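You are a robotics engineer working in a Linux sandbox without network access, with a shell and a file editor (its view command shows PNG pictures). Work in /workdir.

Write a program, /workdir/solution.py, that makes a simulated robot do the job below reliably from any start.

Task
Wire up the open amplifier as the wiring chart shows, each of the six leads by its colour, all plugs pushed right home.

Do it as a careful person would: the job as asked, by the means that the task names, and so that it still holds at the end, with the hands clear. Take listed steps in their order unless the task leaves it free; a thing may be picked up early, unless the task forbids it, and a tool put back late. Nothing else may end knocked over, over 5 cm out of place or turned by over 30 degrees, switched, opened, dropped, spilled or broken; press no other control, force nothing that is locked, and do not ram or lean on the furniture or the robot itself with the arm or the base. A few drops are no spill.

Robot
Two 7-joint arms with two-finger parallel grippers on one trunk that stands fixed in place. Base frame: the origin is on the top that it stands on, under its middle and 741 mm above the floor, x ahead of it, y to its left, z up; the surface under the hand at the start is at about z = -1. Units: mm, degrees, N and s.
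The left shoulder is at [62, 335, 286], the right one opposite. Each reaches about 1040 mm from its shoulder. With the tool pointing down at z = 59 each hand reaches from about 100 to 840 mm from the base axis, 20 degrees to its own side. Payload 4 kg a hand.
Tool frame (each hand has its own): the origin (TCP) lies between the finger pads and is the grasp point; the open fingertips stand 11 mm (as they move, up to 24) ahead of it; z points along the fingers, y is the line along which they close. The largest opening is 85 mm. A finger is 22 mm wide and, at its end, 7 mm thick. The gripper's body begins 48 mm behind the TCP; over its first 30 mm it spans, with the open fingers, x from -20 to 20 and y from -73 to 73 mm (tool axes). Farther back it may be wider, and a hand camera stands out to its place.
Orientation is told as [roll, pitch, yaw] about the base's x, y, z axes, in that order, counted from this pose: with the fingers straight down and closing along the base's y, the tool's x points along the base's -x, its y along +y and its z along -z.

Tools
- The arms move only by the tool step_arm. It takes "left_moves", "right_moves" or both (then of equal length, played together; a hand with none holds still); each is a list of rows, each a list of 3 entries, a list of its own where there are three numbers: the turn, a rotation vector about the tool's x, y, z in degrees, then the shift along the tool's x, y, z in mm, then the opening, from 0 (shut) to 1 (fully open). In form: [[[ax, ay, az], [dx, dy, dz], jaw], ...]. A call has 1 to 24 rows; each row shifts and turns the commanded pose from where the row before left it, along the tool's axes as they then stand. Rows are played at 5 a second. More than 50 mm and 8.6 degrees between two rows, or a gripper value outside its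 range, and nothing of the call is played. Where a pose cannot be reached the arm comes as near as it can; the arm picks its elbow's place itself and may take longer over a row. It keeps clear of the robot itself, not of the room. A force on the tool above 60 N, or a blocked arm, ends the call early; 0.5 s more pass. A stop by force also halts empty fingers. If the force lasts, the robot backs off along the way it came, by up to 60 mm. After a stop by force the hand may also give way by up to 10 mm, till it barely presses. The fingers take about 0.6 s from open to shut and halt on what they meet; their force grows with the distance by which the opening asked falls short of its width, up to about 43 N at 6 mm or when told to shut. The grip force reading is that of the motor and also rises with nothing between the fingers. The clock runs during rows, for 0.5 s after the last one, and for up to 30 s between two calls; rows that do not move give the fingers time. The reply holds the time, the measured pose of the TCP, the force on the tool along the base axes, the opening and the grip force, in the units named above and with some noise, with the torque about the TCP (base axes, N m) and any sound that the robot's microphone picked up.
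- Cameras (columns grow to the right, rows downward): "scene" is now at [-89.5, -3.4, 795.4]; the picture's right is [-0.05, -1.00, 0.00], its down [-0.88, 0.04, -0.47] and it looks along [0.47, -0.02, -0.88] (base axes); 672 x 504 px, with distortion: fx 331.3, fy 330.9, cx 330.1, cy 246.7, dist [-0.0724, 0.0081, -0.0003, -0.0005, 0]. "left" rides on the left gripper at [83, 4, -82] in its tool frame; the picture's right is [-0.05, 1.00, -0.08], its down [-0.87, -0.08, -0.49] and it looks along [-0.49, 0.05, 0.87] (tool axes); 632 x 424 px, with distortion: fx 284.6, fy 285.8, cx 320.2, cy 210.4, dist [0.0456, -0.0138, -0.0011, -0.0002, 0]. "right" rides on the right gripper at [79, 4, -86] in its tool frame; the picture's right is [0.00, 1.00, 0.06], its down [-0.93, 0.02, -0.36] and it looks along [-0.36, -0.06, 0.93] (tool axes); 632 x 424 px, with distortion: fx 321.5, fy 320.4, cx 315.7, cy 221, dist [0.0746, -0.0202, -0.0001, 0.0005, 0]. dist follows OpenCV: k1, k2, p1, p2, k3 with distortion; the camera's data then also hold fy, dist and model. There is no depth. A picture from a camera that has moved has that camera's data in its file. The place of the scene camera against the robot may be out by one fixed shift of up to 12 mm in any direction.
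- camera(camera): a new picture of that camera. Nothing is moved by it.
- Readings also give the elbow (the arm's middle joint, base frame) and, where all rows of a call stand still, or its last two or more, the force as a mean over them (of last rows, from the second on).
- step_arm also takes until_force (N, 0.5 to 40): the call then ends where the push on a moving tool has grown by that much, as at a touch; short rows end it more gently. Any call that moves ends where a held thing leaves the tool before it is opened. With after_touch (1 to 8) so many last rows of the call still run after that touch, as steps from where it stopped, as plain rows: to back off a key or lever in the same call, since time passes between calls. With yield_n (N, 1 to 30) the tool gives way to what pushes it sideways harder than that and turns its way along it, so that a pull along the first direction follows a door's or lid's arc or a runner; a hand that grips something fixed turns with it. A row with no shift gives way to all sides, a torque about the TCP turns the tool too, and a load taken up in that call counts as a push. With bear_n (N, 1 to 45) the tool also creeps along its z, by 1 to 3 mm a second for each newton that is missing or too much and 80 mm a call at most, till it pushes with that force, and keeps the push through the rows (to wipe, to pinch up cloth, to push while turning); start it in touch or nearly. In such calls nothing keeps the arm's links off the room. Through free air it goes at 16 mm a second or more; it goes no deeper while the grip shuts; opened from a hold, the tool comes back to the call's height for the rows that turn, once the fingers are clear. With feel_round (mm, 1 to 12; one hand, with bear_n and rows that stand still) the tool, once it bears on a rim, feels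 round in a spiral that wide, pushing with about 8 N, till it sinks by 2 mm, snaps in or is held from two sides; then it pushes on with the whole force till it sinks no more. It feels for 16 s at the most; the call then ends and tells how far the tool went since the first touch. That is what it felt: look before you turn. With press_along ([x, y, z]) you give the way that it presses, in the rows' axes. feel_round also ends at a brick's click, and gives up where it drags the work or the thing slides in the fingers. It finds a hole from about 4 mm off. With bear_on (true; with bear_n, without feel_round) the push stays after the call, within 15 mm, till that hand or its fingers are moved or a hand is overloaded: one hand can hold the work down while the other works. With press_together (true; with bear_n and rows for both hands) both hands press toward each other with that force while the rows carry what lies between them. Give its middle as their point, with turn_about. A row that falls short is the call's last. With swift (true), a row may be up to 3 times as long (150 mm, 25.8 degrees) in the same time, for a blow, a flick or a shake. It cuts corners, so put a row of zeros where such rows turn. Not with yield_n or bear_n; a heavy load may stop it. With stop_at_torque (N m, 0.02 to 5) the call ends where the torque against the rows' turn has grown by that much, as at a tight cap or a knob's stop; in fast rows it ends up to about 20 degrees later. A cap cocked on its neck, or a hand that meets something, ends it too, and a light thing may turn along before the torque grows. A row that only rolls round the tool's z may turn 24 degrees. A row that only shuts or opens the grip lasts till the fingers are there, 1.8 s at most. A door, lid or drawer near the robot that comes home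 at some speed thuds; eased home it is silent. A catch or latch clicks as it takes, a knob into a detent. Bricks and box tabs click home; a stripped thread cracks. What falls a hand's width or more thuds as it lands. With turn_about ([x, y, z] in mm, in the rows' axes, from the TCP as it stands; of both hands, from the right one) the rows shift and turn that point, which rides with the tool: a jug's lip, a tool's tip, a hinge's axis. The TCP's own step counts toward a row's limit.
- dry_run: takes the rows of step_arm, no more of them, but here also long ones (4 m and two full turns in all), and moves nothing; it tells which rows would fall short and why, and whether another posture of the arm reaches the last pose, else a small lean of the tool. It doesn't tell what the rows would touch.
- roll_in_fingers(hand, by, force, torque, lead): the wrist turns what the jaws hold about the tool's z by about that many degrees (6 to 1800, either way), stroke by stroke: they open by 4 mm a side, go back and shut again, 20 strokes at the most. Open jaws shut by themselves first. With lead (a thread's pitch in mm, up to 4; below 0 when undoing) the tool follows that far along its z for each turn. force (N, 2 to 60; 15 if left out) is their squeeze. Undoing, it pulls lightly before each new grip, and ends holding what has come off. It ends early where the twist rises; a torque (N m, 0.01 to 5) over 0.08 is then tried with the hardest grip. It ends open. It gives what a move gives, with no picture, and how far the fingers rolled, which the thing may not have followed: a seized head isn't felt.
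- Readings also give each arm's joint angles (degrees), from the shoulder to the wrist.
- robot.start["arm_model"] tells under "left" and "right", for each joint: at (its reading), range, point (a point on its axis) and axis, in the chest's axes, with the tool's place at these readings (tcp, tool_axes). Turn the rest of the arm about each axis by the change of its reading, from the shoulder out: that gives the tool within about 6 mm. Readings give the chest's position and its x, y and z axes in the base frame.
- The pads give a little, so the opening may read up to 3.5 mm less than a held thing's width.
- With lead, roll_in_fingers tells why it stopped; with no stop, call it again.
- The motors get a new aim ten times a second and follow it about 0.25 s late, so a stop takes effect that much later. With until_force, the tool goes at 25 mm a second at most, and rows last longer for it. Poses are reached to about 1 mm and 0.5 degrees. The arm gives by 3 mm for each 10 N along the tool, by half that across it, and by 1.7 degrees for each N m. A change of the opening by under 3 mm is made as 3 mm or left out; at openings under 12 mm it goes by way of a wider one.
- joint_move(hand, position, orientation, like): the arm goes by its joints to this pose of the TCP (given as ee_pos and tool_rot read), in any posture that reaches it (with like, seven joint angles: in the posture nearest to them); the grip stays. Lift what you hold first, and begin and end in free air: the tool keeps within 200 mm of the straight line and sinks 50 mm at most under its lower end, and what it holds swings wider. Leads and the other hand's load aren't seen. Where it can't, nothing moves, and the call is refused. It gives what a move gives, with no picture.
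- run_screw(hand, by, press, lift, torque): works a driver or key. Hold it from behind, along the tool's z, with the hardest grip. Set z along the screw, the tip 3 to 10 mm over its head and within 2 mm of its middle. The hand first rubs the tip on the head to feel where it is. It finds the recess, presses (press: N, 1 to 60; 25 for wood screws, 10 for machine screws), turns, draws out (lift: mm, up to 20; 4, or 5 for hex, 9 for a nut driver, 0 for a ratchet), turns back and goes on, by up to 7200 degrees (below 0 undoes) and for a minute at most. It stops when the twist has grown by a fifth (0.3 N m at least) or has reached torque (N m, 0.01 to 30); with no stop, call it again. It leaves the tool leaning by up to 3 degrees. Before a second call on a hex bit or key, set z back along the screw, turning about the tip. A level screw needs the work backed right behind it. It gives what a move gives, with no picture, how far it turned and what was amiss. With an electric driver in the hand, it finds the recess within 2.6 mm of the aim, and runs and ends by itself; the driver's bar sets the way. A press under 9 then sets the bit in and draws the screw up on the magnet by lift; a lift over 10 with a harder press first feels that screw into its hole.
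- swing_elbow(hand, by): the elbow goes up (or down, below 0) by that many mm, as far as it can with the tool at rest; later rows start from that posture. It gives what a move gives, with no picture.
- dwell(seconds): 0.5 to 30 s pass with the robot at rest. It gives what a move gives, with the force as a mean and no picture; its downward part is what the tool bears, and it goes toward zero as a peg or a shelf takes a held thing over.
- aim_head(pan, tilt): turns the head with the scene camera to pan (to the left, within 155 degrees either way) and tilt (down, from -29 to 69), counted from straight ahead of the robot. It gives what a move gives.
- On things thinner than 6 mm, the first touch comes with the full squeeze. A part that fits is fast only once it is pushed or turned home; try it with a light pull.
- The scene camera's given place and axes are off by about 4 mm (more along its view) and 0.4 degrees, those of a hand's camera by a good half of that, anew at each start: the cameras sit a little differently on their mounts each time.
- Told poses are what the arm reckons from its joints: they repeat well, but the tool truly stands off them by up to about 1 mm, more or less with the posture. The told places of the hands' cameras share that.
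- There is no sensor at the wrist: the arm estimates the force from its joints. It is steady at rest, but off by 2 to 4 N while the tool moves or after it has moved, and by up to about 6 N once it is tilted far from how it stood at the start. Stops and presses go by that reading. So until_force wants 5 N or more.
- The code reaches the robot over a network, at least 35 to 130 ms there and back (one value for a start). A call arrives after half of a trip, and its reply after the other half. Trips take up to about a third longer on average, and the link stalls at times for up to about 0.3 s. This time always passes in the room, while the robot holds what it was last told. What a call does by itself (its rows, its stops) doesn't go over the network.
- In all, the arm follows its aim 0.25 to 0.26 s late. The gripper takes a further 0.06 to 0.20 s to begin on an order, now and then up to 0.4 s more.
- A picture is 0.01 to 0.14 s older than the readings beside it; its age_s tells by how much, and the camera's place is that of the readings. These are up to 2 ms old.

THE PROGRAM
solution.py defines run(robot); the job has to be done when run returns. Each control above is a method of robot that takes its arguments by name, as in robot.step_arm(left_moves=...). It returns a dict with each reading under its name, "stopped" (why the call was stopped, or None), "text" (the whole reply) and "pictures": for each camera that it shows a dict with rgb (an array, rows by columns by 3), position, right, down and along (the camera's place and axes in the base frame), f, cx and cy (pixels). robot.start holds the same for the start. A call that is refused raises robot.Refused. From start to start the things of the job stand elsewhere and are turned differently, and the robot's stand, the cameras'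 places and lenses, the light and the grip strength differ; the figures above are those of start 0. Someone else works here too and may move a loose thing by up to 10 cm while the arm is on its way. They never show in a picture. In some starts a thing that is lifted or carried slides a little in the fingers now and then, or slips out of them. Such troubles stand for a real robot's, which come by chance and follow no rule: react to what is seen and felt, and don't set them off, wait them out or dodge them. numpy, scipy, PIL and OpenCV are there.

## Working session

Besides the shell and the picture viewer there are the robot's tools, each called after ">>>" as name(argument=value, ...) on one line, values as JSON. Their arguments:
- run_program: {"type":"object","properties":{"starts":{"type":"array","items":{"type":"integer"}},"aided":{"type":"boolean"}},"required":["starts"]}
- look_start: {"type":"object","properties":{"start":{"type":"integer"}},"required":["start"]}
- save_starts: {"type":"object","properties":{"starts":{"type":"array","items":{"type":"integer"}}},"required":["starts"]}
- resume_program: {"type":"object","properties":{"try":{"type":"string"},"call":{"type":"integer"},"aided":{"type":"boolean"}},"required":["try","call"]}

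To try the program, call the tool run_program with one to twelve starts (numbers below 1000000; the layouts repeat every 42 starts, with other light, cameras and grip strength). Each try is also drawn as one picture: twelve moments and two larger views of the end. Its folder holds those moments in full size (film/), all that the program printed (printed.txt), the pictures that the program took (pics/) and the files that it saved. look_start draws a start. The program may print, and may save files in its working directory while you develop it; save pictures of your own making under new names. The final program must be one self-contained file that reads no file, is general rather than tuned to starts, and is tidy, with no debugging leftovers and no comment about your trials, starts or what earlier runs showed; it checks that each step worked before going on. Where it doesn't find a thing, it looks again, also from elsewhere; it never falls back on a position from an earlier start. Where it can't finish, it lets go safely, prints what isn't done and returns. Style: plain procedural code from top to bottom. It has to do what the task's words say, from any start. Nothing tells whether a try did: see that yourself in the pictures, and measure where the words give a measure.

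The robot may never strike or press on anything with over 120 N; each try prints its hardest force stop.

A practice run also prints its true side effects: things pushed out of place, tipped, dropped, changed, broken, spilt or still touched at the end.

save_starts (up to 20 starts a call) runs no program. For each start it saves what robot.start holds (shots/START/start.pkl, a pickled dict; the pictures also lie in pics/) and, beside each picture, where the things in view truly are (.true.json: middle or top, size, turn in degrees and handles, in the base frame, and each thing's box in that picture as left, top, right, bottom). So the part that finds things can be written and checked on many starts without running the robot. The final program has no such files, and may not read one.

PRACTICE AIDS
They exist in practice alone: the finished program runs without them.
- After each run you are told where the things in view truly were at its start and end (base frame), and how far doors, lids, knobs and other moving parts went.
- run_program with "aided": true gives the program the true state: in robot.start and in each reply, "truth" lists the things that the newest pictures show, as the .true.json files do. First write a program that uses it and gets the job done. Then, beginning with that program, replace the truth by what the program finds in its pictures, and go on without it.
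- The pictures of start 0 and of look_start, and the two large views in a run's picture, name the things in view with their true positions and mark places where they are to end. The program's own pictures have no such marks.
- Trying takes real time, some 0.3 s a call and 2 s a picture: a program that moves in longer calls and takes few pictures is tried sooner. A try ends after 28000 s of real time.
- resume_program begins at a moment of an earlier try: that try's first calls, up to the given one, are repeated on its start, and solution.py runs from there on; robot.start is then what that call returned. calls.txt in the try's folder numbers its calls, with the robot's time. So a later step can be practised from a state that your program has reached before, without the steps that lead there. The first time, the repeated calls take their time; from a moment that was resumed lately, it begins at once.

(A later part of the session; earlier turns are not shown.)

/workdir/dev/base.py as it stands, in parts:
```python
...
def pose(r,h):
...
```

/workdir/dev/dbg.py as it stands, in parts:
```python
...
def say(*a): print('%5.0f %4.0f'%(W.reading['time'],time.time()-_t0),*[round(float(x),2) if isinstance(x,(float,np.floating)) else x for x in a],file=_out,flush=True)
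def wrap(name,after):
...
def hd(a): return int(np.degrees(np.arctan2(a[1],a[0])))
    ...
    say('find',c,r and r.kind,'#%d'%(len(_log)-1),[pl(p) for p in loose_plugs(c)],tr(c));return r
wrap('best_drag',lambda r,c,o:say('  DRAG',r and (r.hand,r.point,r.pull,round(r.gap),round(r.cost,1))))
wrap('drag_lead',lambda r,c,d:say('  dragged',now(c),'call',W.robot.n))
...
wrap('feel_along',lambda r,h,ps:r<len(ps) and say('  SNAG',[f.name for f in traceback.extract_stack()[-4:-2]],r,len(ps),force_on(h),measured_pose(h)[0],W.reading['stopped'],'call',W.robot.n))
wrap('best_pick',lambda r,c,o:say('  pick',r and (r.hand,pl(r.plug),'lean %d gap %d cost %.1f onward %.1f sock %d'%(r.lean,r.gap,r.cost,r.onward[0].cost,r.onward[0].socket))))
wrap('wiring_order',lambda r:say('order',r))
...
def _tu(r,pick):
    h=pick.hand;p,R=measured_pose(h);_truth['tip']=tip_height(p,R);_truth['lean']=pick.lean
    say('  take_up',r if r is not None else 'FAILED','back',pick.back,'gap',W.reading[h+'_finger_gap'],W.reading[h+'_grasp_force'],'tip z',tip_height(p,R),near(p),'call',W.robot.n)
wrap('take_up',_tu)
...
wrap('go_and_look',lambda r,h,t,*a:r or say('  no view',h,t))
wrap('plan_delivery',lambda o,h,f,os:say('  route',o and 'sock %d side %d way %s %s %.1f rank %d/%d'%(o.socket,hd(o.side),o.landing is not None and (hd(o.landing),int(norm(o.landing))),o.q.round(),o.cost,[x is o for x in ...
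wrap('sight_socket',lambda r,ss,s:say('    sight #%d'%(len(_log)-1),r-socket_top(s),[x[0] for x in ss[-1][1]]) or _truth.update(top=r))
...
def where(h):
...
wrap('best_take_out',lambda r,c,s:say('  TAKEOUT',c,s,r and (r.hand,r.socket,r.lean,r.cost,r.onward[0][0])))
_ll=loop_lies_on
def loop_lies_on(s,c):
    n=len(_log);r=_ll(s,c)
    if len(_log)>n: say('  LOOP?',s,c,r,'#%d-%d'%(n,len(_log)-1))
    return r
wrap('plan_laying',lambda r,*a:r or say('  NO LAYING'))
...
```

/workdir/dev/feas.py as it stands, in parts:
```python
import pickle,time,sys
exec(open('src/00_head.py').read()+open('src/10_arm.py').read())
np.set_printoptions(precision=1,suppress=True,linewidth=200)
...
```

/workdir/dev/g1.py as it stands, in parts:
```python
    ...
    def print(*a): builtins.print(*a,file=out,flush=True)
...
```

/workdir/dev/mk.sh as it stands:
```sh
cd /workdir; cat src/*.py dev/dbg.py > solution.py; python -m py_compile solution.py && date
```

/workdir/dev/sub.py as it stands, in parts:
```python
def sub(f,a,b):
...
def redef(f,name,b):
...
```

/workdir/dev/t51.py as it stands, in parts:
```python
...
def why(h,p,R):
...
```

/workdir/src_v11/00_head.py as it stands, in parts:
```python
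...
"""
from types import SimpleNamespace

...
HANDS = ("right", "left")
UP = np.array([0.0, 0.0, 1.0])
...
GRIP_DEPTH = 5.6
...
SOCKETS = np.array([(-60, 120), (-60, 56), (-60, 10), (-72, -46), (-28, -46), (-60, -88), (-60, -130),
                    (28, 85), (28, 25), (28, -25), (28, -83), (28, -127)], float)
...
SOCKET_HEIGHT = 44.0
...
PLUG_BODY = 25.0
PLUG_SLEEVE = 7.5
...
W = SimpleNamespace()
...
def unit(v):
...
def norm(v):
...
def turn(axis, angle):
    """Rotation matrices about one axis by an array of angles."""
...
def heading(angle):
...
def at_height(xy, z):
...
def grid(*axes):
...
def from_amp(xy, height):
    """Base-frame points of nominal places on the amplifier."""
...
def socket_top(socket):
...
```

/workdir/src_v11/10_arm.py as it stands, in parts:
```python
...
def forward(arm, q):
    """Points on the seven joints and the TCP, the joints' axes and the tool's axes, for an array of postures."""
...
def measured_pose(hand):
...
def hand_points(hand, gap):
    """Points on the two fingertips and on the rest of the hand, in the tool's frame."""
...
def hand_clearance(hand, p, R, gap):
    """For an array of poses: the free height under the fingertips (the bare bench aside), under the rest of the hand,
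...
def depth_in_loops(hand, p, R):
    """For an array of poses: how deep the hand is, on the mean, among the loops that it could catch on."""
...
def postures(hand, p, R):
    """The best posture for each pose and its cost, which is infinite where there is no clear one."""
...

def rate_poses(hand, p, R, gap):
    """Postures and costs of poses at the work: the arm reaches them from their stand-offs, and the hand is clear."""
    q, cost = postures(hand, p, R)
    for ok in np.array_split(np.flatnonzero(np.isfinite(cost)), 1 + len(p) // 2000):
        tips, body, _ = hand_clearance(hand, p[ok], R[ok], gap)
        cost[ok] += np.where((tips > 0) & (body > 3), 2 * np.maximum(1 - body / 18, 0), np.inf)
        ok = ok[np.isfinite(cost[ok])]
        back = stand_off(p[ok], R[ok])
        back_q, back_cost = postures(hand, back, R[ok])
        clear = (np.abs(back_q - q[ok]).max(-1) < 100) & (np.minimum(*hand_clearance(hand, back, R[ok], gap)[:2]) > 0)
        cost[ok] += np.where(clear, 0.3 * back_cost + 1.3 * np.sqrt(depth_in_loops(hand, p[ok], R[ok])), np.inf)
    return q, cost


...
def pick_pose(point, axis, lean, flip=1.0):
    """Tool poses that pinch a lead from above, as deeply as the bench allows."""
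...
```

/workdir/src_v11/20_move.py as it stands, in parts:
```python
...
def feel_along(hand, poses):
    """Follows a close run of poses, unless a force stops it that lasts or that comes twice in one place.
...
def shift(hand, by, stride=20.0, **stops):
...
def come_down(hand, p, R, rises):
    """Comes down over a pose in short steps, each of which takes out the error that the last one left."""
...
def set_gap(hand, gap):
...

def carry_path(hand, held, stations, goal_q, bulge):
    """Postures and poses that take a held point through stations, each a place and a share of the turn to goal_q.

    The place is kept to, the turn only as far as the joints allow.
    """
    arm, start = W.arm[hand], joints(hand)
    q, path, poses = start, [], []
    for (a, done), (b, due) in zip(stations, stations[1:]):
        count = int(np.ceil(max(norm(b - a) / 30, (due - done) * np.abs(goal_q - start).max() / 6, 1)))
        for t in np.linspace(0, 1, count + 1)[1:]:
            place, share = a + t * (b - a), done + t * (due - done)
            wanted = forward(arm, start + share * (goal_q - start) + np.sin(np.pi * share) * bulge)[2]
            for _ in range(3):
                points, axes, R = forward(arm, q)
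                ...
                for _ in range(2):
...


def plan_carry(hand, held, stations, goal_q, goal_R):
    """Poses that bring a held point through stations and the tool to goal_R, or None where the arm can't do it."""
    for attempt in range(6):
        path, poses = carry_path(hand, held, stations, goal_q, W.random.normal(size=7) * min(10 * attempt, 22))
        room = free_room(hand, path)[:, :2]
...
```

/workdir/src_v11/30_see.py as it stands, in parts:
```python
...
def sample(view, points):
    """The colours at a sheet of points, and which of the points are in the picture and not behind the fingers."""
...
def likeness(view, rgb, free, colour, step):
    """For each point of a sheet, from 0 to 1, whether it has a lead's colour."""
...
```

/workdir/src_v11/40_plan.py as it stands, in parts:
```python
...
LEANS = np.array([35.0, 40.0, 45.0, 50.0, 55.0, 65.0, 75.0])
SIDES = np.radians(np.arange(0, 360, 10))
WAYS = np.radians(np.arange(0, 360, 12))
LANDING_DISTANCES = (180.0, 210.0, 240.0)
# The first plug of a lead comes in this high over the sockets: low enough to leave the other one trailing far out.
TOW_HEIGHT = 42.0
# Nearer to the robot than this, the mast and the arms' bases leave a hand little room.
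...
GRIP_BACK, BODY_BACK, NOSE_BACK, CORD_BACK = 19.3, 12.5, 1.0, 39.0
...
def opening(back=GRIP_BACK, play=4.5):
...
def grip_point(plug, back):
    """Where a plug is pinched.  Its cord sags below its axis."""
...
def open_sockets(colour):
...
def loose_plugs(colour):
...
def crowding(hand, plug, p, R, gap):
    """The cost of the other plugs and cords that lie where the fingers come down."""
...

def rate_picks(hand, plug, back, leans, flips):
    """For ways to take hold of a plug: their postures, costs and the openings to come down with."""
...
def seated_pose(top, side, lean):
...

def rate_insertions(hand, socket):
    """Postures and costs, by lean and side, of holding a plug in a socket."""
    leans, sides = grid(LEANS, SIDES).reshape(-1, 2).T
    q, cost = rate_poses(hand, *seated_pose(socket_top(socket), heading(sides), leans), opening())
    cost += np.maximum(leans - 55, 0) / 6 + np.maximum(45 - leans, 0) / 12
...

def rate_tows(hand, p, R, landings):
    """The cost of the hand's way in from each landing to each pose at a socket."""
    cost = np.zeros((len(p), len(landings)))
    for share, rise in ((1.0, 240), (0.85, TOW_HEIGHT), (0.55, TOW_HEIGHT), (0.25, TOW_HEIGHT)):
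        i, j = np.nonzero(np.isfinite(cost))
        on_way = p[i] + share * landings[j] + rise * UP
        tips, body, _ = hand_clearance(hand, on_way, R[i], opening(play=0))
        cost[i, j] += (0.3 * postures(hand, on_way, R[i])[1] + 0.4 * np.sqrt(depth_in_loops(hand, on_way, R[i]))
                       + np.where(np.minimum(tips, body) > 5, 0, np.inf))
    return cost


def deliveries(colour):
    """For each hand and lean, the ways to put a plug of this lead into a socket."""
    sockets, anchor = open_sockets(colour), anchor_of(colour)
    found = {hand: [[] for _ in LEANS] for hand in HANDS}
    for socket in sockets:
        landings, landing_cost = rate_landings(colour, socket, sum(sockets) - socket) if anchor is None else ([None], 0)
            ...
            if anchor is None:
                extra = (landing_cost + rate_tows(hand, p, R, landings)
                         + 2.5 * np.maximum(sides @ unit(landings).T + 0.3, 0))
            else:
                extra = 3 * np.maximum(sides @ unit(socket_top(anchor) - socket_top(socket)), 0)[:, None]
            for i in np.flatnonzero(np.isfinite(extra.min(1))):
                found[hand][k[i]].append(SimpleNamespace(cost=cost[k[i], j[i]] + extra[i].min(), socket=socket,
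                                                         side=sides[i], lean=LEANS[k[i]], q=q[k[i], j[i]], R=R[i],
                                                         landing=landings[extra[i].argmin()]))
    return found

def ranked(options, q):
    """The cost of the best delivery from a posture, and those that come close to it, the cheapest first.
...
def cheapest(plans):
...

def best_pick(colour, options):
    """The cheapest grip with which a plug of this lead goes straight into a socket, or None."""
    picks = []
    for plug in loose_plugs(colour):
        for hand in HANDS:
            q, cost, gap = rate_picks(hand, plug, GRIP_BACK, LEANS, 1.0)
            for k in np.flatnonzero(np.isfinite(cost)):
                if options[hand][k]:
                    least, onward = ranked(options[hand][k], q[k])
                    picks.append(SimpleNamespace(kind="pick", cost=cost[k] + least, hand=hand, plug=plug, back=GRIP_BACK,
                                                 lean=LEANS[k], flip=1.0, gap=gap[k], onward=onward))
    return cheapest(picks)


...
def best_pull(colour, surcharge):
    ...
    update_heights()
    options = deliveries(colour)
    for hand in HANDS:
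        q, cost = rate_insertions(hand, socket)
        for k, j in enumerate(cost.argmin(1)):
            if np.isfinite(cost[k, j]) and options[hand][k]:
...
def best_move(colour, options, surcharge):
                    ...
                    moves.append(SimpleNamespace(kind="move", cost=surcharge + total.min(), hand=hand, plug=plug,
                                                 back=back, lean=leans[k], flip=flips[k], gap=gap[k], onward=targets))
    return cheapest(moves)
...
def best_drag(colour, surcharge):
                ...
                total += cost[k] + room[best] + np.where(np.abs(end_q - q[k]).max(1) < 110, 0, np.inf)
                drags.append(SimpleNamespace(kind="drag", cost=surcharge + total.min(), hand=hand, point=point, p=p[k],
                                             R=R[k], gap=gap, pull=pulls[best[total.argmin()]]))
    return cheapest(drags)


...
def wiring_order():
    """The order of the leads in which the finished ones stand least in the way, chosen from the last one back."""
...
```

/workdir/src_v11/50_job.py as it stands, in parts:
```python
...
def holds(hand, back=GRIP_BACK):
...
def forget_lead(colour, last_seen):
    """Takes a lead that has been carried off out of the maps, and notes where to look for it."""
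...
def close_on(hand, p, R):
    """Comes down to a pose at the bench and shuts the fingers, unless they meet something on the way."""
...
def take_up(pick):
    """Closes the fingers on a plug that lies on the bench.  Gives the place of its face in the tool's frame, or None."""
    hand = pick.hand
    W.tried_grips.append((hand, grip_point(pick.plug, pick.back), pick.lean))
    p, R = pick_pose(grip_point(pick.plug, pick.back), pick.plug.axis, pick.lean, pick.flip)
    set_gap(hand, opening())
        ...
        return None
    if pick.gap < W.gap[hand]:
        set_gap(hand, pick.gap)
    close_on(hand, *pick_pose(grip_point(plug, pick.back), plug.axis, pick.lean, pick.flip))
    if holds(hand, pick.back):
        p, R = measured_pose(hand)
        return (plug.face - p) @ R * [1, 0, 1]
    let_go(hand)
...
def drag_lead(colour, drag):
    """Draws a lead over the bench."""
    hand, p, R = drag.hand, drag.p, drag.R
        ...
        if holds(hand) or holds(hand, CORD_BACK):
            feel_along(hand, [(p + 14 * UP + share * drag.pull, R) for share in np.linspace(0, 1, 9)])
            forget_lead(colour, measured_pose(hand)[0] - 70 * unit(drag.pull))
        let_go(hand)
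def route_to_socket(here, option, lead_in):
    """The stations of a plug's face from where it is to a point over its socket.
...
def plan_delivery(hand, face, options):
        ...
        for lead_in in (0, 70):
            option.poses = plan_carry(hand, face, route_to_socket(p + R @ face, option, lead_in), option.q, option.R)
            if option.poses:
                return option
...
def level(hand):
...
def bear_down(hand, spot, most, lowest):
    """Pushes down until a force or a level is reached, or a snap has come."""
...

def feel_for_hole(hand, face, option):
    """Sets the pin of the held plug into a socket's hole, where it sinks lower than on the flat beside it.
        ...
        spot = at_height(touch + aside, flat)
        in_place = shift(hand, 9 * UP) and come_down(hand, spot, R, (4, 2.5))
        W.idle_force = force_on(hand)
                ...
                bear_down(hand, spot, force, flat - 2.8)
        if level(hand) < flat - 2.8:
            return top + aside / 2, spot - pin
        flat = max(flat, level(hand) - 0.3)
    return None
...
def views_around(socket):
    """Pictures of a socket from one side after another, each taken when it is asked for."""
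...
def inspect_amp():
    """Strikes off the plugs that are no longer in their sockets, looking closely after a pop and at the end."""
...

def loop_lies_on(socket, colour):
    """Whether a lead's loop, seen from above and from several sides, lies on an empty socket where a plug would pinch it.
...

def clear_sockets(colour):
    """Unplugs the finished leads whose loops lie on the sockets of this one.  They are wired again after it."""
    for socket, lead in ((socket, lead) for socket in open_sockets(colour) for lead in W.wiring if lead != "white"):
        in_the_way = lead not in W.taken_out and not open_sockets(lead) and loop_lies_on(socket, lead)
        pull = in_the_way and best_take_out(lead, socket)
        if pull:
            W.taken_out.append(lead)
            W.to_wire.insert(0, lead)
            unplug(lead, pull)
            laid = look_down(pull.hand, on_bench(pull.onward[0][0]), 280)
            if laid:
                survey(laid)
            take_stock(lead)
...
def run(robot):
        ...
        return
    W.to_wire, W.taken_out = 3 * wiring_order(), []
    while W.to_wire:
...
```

```bash
cd /workdir && python - <<'E'
exec(open('dev/sub.py').read())
A,M,P,J='src/10_arm.py','src/20_move.py','src/40_plan.py','src/50_job.py'
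# C: tolerance
sub(A,'''def rate_poses(hand, p, R, gap):
    """Postures and costs of poses at the work: the arm reaches them from their stand-offs, and the hand is clear."""
''','''def rate_poses(hand, p, R, gap, short=0.0):
    """Postures and costs of poses at the work: the arm reaches them from their stand-offs, and the hand is clear.
    The fingertips may come to rest on something so many millimetres short of the pose."""
''')
sub(A,'''np.where((tips > 0) & (body > 3), 2 * np.maximum(1 - body / 18, 0), np.inf)''','''np.where((tips > -short) & (body > 3), 3 * (tips < 0) + 2 * np.maximum(1 - body / 18, 0), np.inf)''')
sub(P,'''def rate_insertions(hand, socket):
    """Postures and costs, by lean and side, of holding a plug in a socket."""
''','''def rate_insertions(hand, socket, short=4.0):
    """Postures and costs, by lean and side, of holding a plug in a socket, or no more than so far short of home."""
''')
sub(P,'''heading(sides), leans), opening())''','''heading(sides), leans), opening(), short)''')
sub(P,'''    options = deliveries(colour)
    for hand in HANDS:
        q, cost = rate_insertions(hand, socket)
''','''    options = deliveries(colour)
    for hand in HANDS:
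        q, cost = rate_insertions(hand, socket, 0.0)
''')
# A: skew
redef(P,'rate_picks','''
def rate_picks(hand, plug, back, leans, flips, skew=0.0):
    """For ways to take hold of a plug: their postures, costs and the openings to come down with."""
    point = grip_point(plug, back)
    p, R = pick_pose(point, turn(UP, skew) @ plug.axis, leans, flips)
    gaps = np.array([opening(), opening(back, 2.5)]) + 16 * abs(skew)
    q, cost = rate_poses(hand, p, R, gaps[0])
    cost += 12 * max(1.68 - plug.score, 0) + 12 * abs(skew)
    crowded = np.array([crowding(hand, plug, p, R, gaps[0]), crowding(hand, plug, p, R, gaps[1]) + 1])
    tried = sum(3.0 * (np.abs(leans - lean) < 8) + 2 for who, where, lean in W.tried_grips
                if who == hand and norm(where - point) < 6)
    return q, cost + crowded.min(0) + tried, gaps[crowded.argmin(0)]
''')
redef(P,'best_pick','''
def best_pick(colour, options):
    """The cheapest grip with which a plug of this lead goes straight into a socket, or None."""
    picks = []
    for plug, hand, skew in product(loose_plugs(colour), HANDS, SKEWS):
        q, cost, gap = rate_picks(hand, plug, GRIP_BACK, LEANS, 1.0, skew)
        for k in np.flatnonzero(np.isfinite(cost)):
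            if options[hand][k]:
                least, onward = ranked(options[hand][k], q[k])
                picks.append(SimpleNamespace(kind="pick", cost=cost[k] + least, hand=hand, plug=plug, back=GRIP_BACK,
                                             lean=LEANS[k], flip=1.0, skew=skew, gap=gap[k], onward=onward))
    return cheapest(picks)
''')
sub(P,'''back=back, lean=leans[k], flip=flips[k], gap=gap[k], onward=targets))''','''back=back, lean=leans[k], flip=flips[k], skew=0.0, gap=gap[k],
                                                 onward=targets))''')
sub(P,'''WAYS = np.radians(np.arange(0, 360, 12))
''','''WAYS = np.radians(np.arange(0, 360, 12))
# A plug that is taken this far askew turns straight between the pads.
SKEWS = (0.0, 0.22, -0.22, 0.44, -0.44)
''')
sub('src/00_head.py','from types import','from itertools import product\nfrom types import')
sub(J,'''    hand = pick.hand
    W.tried_grips.append((hand, grip_point(pick.plug, pick.back), pick.lean))
    p, R = pick_pose(grip_point(pick.plug, pick.back), pick.plug.axis, pick.lean, pick.flip)''','''    hand, askew = pick.hand, turn(UP, pick.skew)
    W.tried_grips.append((hand, grip_point(pick.plug, pick.back), pick.lean))
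    p, R = pick_pose(grip_point(pick.plug, pick.back), askew @ pick.plug.axis, pick.lean, pick.flip)''')
sub(J,'''    if pick.gap < W.gap[hand]:
        set_gap(hand, pick.gap)
    close_on(hand, *pick_pose(grip_point(plug, pick.back), plug.axis, pick.lean, pick.flip))
    if holds(hand, pick.back):
        p, R = measured_pose(hand)
        return (plug.face - p) @ R * [1, 0, 1]''','''    if pick.gap != W.gap[hand]:
        set_gap(hand, pick.gap)
    point = grip_point(plug, pick.back)
    close_on(hand, *pick_pose(point, askew @ plug.axis, pick.lean, pick.flip))
    if holds(hand, pick.back):
        p, R = measured_pose(hand)
        return (point + askew @ (plug.face - point) - p) @ R * [1, 0, 1]''')
# B: swerve
redef(P,'rate_tows','''
def rate_tows(hand, p, R, landings):
    """The cost of the hand's way in from each landing to each pose at a socket, and by how much it has to swerve:
    how far it is turned about the upright at the landing, to turn back as it comes in."""
    least, swerves = np.full((len(p), len(landings)), np.inf), np.zeros((len(p), len(landings)))
    for swerve in (0.0, 0.8, -0.8):
        cost = np.where(least > 4, 2.5 * abs(swerve), np.inf)
        for share, rise in ((0.85, TOW_HEIGHT), (1.0, 240), (0.55, TOW_HEIGHT), (0.25, TOW_HEIGHT)):
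            i, j = np.nonzero(cost < least)
            on_way, turned = p[i] + share * landings[j] + rise * UP, turn(UP, share * swerve) @ R[i]
            tips, body, _ = hand_clearance(hand, on_way, turned, opening(play=0))
            cost[i, j] += (0.3 * postures(hand, on_way, turned)[1] + 0.4 * np.sqrt(depth_in_loops(hand, on_way, turned))
                           + np.where(np.minimum(tips, body) > 5, 0, np.inf))
        swerves[cost < least] = swerve
        least = np.minimum(least, cost)
    return least, swerves
''')
sub(P,'''                extra = (landing_cost + rate_tows(hand, p, R, landings)
                         + 2.5 * np.maximum(sides @ unit(landings).T + 0.3, 0))
            else:
                extra = 3 * np.maximum(sides @ unit(socket_top(anchor) - socket_top(socket)), 0)[:, None]
            for i in np.flatnonzero(np.isfinite(extra.min(1))):
                found[hand][k[i]].append(SimpleNamespace(cost=cost[k[i], j[i]] + extra[i].min(), socket=socket,
                                                         side=sides[i], lean=LEANS[k[i]], q=q[k[i], j[i]], R=R[i],
                                                         landing=landings[extra[i].argmin()]))
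''','''                extra, swerves = rate_tows(hand, p, R, landings)
                extra += landing_cost + 2.5 * np.maximum(sides @ unit(landings).T + 0.3, 0)
            else:
                extra = 3 * np.maximum(sides @ unit(socket_top(anchor) - socket_top(socket)), 0)[:, None]
                swerves = np.zeros_like(extra)
            for i in np.flatnonzero(np.isfinite(extra.min(1))):
                best = extra[i].argmin()
                found[hand][k[i]].append(SimpleNamespace(cost=cost[k[i], j[i]] + extra[i, best], socket=socket,
                                                         side=sides[i], lean=LEANS[k[i]], q=q[k[i], j[i]], R=R[i],
                                                         landing=landings[best], swerve=swerves[i, best]))
''')
sub(M,'''def carry_path(hand, held, stations, goal_q, bulge):''','''def carry_path(hand, held, stations, goal_q, bulge, swerve):''')
sub(M,'''    The place is kept to, the turn only as far as the joints allow.
''','''    The place is kept to, the turn only as far as the joints allow.  The swerve is a further turn about the upright,
    which is taken back on the last leg.
''')
sub(M,'''            wanted = forward(arm, start + share * (goal_q - start) + np.sin(np.pi * share) * bulge)[2]
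''','''            wanted = (turn(UP, swerve * (1 - t if b is stations[-1][0] else share))
                      @ forward(arm, start + share * (goal_q - start) + np.sin(np.pi * share) * bulge)[2])
''')
sub(M,'def plan_carry(hand, held, stations, goal_q, goal_R):','def plan_carry(hand, held, stations, goal_q, goal_R, swerve=0.0):')
sub(M,'''* min(10 * attempt, 22))''','''* min(10 * attempt, 22), swerve)''')
sub(J,'''            option.poses = plan_carry(hand, face, route_to_socket(p + R @ face, option, lead_in), option.q, option.R)
''','''            stations = route_to_socket(p + R @ face, option, lead_in)
            option.poses = plan_carry(hand, face, stations, option.q, option.R, option.swerve)
''')
# edge check
sub(J,'''        in_place = shift(hand, 9 * UP) and come_down(hand, spot, R, (4, 2.5))''','''        in_place = shift(hand, (flat + 9 - level(hand)) * UP) and come_down(hand, spot, R, (4, 2.5))''')
sub(J,'''        if level(hand) < flat - 2.8:
            return top + aside / 2, spot - pin
''','''        if level(hand) < flat - 2.8 and (norm(aside) < 4 or meets_detent(hand, spot, flat - pin[2] + 1)):
            return top + aside / 2, spot - pin
''')
sub(J,'''def feel_for_hole(''','''def meets_detent(hand, spot, lowest):
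    """Whether a pin that has sunk is held up or snaps above a level, as one that has gone over the socket's edge isn't."""
    bear_down(hand, spot, 6, lowest)
    return "snap" in W.sounds or level(hand) > lowest


def feel_for_hole(''')
# D: flip
sub(P,'''                drags.append(SimpleNamespace(kind="drag", cost=surcharge + total.min(), hand=hand, point=point, p=p[k],
                                             R=R[k], gap=gap, pull=pulls[best[total.argmin()]]))
    return cheapest(drags)
''','''                path = np.linspace(0, pulls[best[total.argmin()]], 9) + 14 * UP
                drags.append(SimpleNamespace(kind="drag", cost=surcharge + total.min(), hand=hand, point=point, p=p[k],
                                             R=R[k], gap=gap, path=path))
    return cheapest(drags)


def best_turn_over(colour, cord):
    """The cheapest way to take a finished lead's loop by a stretch of its cord that is over a socket, and to swing it
    over its two plugs to their other side; or None."""
    point = at_height(cord.mean(0), max(cord[:, 2].mean() - 5, socket_top(0)[2] + GRIP_DEPTH - 0.3))
    axis = at_height(np.linalg.eigh(np.cov(cord[:, :2].T))[1][:, 1], 0.0)
    a, b = from_amp(SOCKETS[list(W.wiring[colour])], SOCKET_HEIGHT + PLUG_BODY + PLUG_SLEEVE)
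    hinge = a + (point - a) @ unit(b - a) * unit(b - a)
    angles = np.radians(np.arange(10, 171, 20))[:, None]
    arc = hinge + max(norm(point - hinge), 35) * (np.cos(angles) * unit((point - hinge) * [1, 1, 0]) + np.sin(angles) * UP)
    leans, flips = grid((-35, -20, 0, 20, 35), (1, -1)).reshape(-1, 2).T
    p, R = pick_pose(point, axis, leans, flips)
    gap, drags = opening(CORD_BACK, 6), []
    for hand in HANDS:
        q, cost = rate_poses(hand, p, R, gap, 1.0)
        for step in arc[::4] - point:
            on_way, effort = postures(hand, p + step, R)
            cost += np.where(np.abs(on_way - q).max(1) < 60, effort / 3, np.inf)
        cost += np.abs(leans) / 15
        k = cost.argmin()
        drags.append(SimpleNamespace(cost=cost[k], hand=hand, point=point, p=p[k], R=R[k], gap=gap, path=arc - point))
    return cheapest(drags)
''')
sub(J,'''    """Draws a lead over the bench."""''','''    """Takes hold of a lead and draws it along a path."""''')
sub(J,'''            feel_along(hand, [(p + 14 * UP + share * drag.pull, R) for share in np.linspace(0, 1, 9)])
            forget_lead(colour, measured_pose(hand)[0] - 70 * unit(drag.pull))''','''            feel_along(hand, [(p + step, R) for step in drag.path])
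            forget_lead(colour, measured_pose(hand)[0] - 70 * unit(drag.path[-1]))''')
redef(J,'loop_lies_on','''
def cord_over(socket, colour, reach=7.3):
    """Points of a lead's loop that lies or hangs over an empty socket, where a plug would pinch it; or None.
    They are those that have its colour from above and from all sides."""
    places = grid(range(-int(reach) - 6, int(reach) + 7), range(-int(reach) - 6, int(reach) + 7))
    places = places[norm(places) < reach + 6]
    space = from_amp(SOCKETS[socket] + places, SOCKET_HEIGHT) + np.arange(1, 28, 2)[:, None, None] * UP
    cord = True
    for view in chain([W.top_view], views_around(socket)):
        cord &= likeness(view, *sample(view, space), colour, 1.0) > (0.5 if view is W.top_view else 0.3)
        if (cord & (norm(places) < reach)).sum() < 12:
            return None
    return space[cord]
''')
sub('src/00_head.py','import product','import chain, product')
redef(J,'clear_sockets','''
def clear_sockets(colour):
    """Turns over the loops of finished leads that are in the way at the sockets of this one."""
    for socket, lead in 2 * list(product(open_sockets(colour), W.wiring)):
        if lead != "white" and not open_sockets(lead) and W.turned_over.count((socket, lead)) < 3:
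            cord = cord_over(socket, lead)
            drag = cord is not None and best_turn_over(lead, cord)
            if drag:
                W.turned_over.append((socket, lead))
                drag_lead(lead, drag)
                inspect_amp()
''')
sub(J,'W.to_wire, W.taken_out = 3 * wiring_order(), []','W.to_wire, W.turned_over = 3 * wiring_order(), []')
D='dev/dbg.py'
sub(D,"r.point,r.pull,","r.point,r.path[-1],")
sub(D,'''_ll=loop_lies_on
def loop_lies_on(s,c):
    n=len(_log);r=_ll(s,c)
    if len(_log)>n: say('  LOOP?',s,c,r,'#%d-%d'%(n,len(_log)-1))
''','''_ll=cord_over
def lead_now(c): return [t['centre'] for t in _truth.get('now',[]) if t['name']==c+' lead']
wrap('best_turn_over',lambda r,c,cord:say('  TURNOVER',c,lead_now(c),r and (r.hand,r.point,r.path[-1],r.cost)))
def cord_over(s,c,*a):
    n=len(_log);r=_ll(s,c,*a)
    if len(_log)>n: say('  LOOP?',s,c,r is not None,r is not None and (len(r),r.mean(0)-socket_top(s)),'#%d-%d'%(n,len(_log)-1))
''')
sub(D,"'lean %d gap %d cost %.1f onward %.1f sock %d'%(r.lean,r.gap,","'lean %d skew %.1f cost %.1f onward %.1f sock %d'%(r.lean,r.skew,")
sub(D,"'back',pick.back,","'skew',pick.skew,'back',pick.back,")
sub(D,"(hd(o.landing),int(norm(o.landing)))","(hd(o.landing),int(norm(o.landing)),float(o.swerve))")
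E
python dev/t50.py 038_start327 yellow | tail -9;  python dev/t50.py 038_start302 green | tail -10
```

```text
7 left [inf inf inf inf inf inf inf] [0. 0. 0. 0. 0. 0. 0.]
 landings [(108, 236, 8.2), (108, 207, 8.3), (108, 177, 8.5), (96, 236, 9.8), (96, 177, 9.8), (96, 207, 10.1), (119, 236, 10.2), (119, 207, 10.5), (119, 177, 10.9), (132, 236, 11.1), (132, 207, 11.7), (132, 177, 12.3), (72, 177, 12.3), (72, 207, 12.5)]
8 right [2.26 0.58 0.   0.   0.   1.67 3.33] [290. 290. 230. 220. 210. 200. 150.]
8 left [2.36 0.66 0.   0.   0.   1.67 3.33] [ 90. 250. 250.  60.  50.   0.   0.]
 landings [(168, 177, 16.6), (180, 177, 17.1), (-167, 177, 17.2), (156, 177, 17.4), (96, 177, 17.5), (-167, 207, 17.5), (-156, 236, 17.5), (-167, 236, 17.6), (119, 236, 17.6), (156, 207, 17.7), (108, 236, 17.9), (108, 177, 18.0), (-156, 207, 18.1), (144, 236, 18.1)]
7 right [(np.float64(12.3), np.float64(40.0), array([-54.9 , 168.95,   0.  ]))]
7 left []
8 right [(np.float64(16.7), np.float64(55.0), array([-173.77,   36.94,    0.  ]))]
8 left [(np.float64(16.6), np.float64(50.0), array([-173.77,   36.94,    0.  ]))]
2 right [ inf 0.88 0.   0.   0.   1.67 5.17] [  0. 290. 290. 280. 270. 280. 240.]
2 left [0.87 0.61 0.   0.   0.   1.67 3.49] [130.   0.   0.   0.   0.   0.  30.]
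 landings [(168, 257, 8.4), (156, 257, 8.9), (168, 225, 9.0), (156, 225, 9.5), (168, 193, 9.6), (156, 193, 10.0), (144, 193, 11.7), (144, 257, 12.3), (144, 225, 12.6), (108, 257, 15.3), (108, 225, 15.9), (96, 257, 16.1), (108, 193, 16.5), (96, 225, 16.7)]
3 right [1.47 0.42 0.   0.   0.   1.67 3.33] [270. 270. 280. 280. 280. 270. 280.]
3 left [1.26 0.6  0.   0.   0.   1.67 4.49] [290. 290.  30.   0.   0.   0.  20.]
 landings [(144, 257, 10.8), (144, 225, 11.3), (156, 257, 11.8), (144, 193, 11.8), (156, 225, 12.4), (156, 193, 13.0), (132, 225, 13.7), (132, 193, 14.2), (132, 257, 14.4), (-72, 225, 14.8), (-72, 257, 15.0), (-72, 193, 15.1), (-59, 225, 15.2), (-60, 193, 15.6)]
2 right [(np.float64(12.7), np.float64(40.0), array([-176.34,   78.51,    0.  ]))]
2 left [(np.float64(8.4), np.float64(55.0), array([-251.75,   53.51,    0.  ]))]
3 right [(np.float64(13.2), np.float64(45.0), array([-156.17,  113.46,    0.  ]))]
3 left [(np.float64(10.8), np.float64(45.0), array([-208.22,  151.28,    0.  ]))]
```

```bash
cd /workdir && cat > dev/t53.py <<'E'
sys_argv=__import__('sys').argv;sys_argv[1:]=['038_start327','left']
exec(open('dev/t51.py').read())
for lean in(35,40,45,50):
  for side in (240,245,250,260):
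    p,R=seated_pose(socket_top(7),heading(np.radians(side)),lean)
    print(lean,side,why(h,p,R))
print(hand_points('left',opening())[0][:40:3])
E
python dev/t53.py; python dev/zoom.py 038_start327:7:0:1:2:3:4:5:15:16:23:24
```

```text
35 240 ok ok ok ok ok cl ok t-4 b-3 [ 57  52   0 140  71  51 -13]
35 245 ok ok ok ok ok cl ok t-4 b-3 [ 55  51   0 136  65  52  -7]
35 250 ok ok ok ok ok cl ok t-4 b-3 [ 53  51   0 132  59  54  -3]
35 260 ok ok ok ok ok ok ok t-8 b-3 [ 48  51   0 125  50  58   4]
40 240 j4 j4 j4 j4 j4 j4 j4 t-4 b7 [ 54  47   0 141  73  47 -11]
40 245 ok ok ok ok ok cl ok t-4 b7 [ 52  47   0 138  67  48  -5]
40 250 ok ok ok ok ok cl ok t-4 b7 [ 50  46   0 134  61  50  -1]
40 260 ok ok ok ok ok ok ok t-9 b7 [ 46  47   0 127  51  54   6]
45 240 j4 j4 j4 j4 j4 j4 j4 t-1 b19 [ 50  43   0 143  75  43  -8]
45 245 ok ok ok ok ok cl ok t-5 b19 [ 48  42   0 139  68  44  -2]
45 250 ok ok ok ok ok ok ok t-5 b19 [ 47  42   0 136  62  46   2]
45 260 ok ok ok ok ok ok ok t-5 b19 [ 43  43   0 129  51  49   8]
50 240 j4 j4 j4 j4 j4 j4 j4 t-2 b30 [ 46  38   0 144  77  39  -4]
50 245 ok ok ok ok ok ok ok t-6 b30 [ 44  38   0 141  70  40   1]
50 250 ok ok ok ok ok ok ok t-6 b30 [ 43  38   0 138  63  42   6]
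50 260 ok ok ok ok ok ok ok t-6 b24 [ 40  39   0 131  52  45  12]
[[-11.    10.82  18.  ]
 [-11.    14.32  23.5 ]
 [ -5.5   10.82  18.  ]
 [ -5.5   14.32  23.5 ]
 [  0.    10.82  18.  ]
 [  0.    14.32  23.5 ]
 [  5.5   10.82  18.  ]
 [  5.5   14.32  23.5 ]
 [ 11.    10.82  18.  ]
 [ 11.    14.32  23.5 ]
 [-11.    10.82 -11.  ]
 [-11.    10.82   7.75]
 [-11.    16.82  -4.75]
 [-11.    16.82  14.  ]]
```

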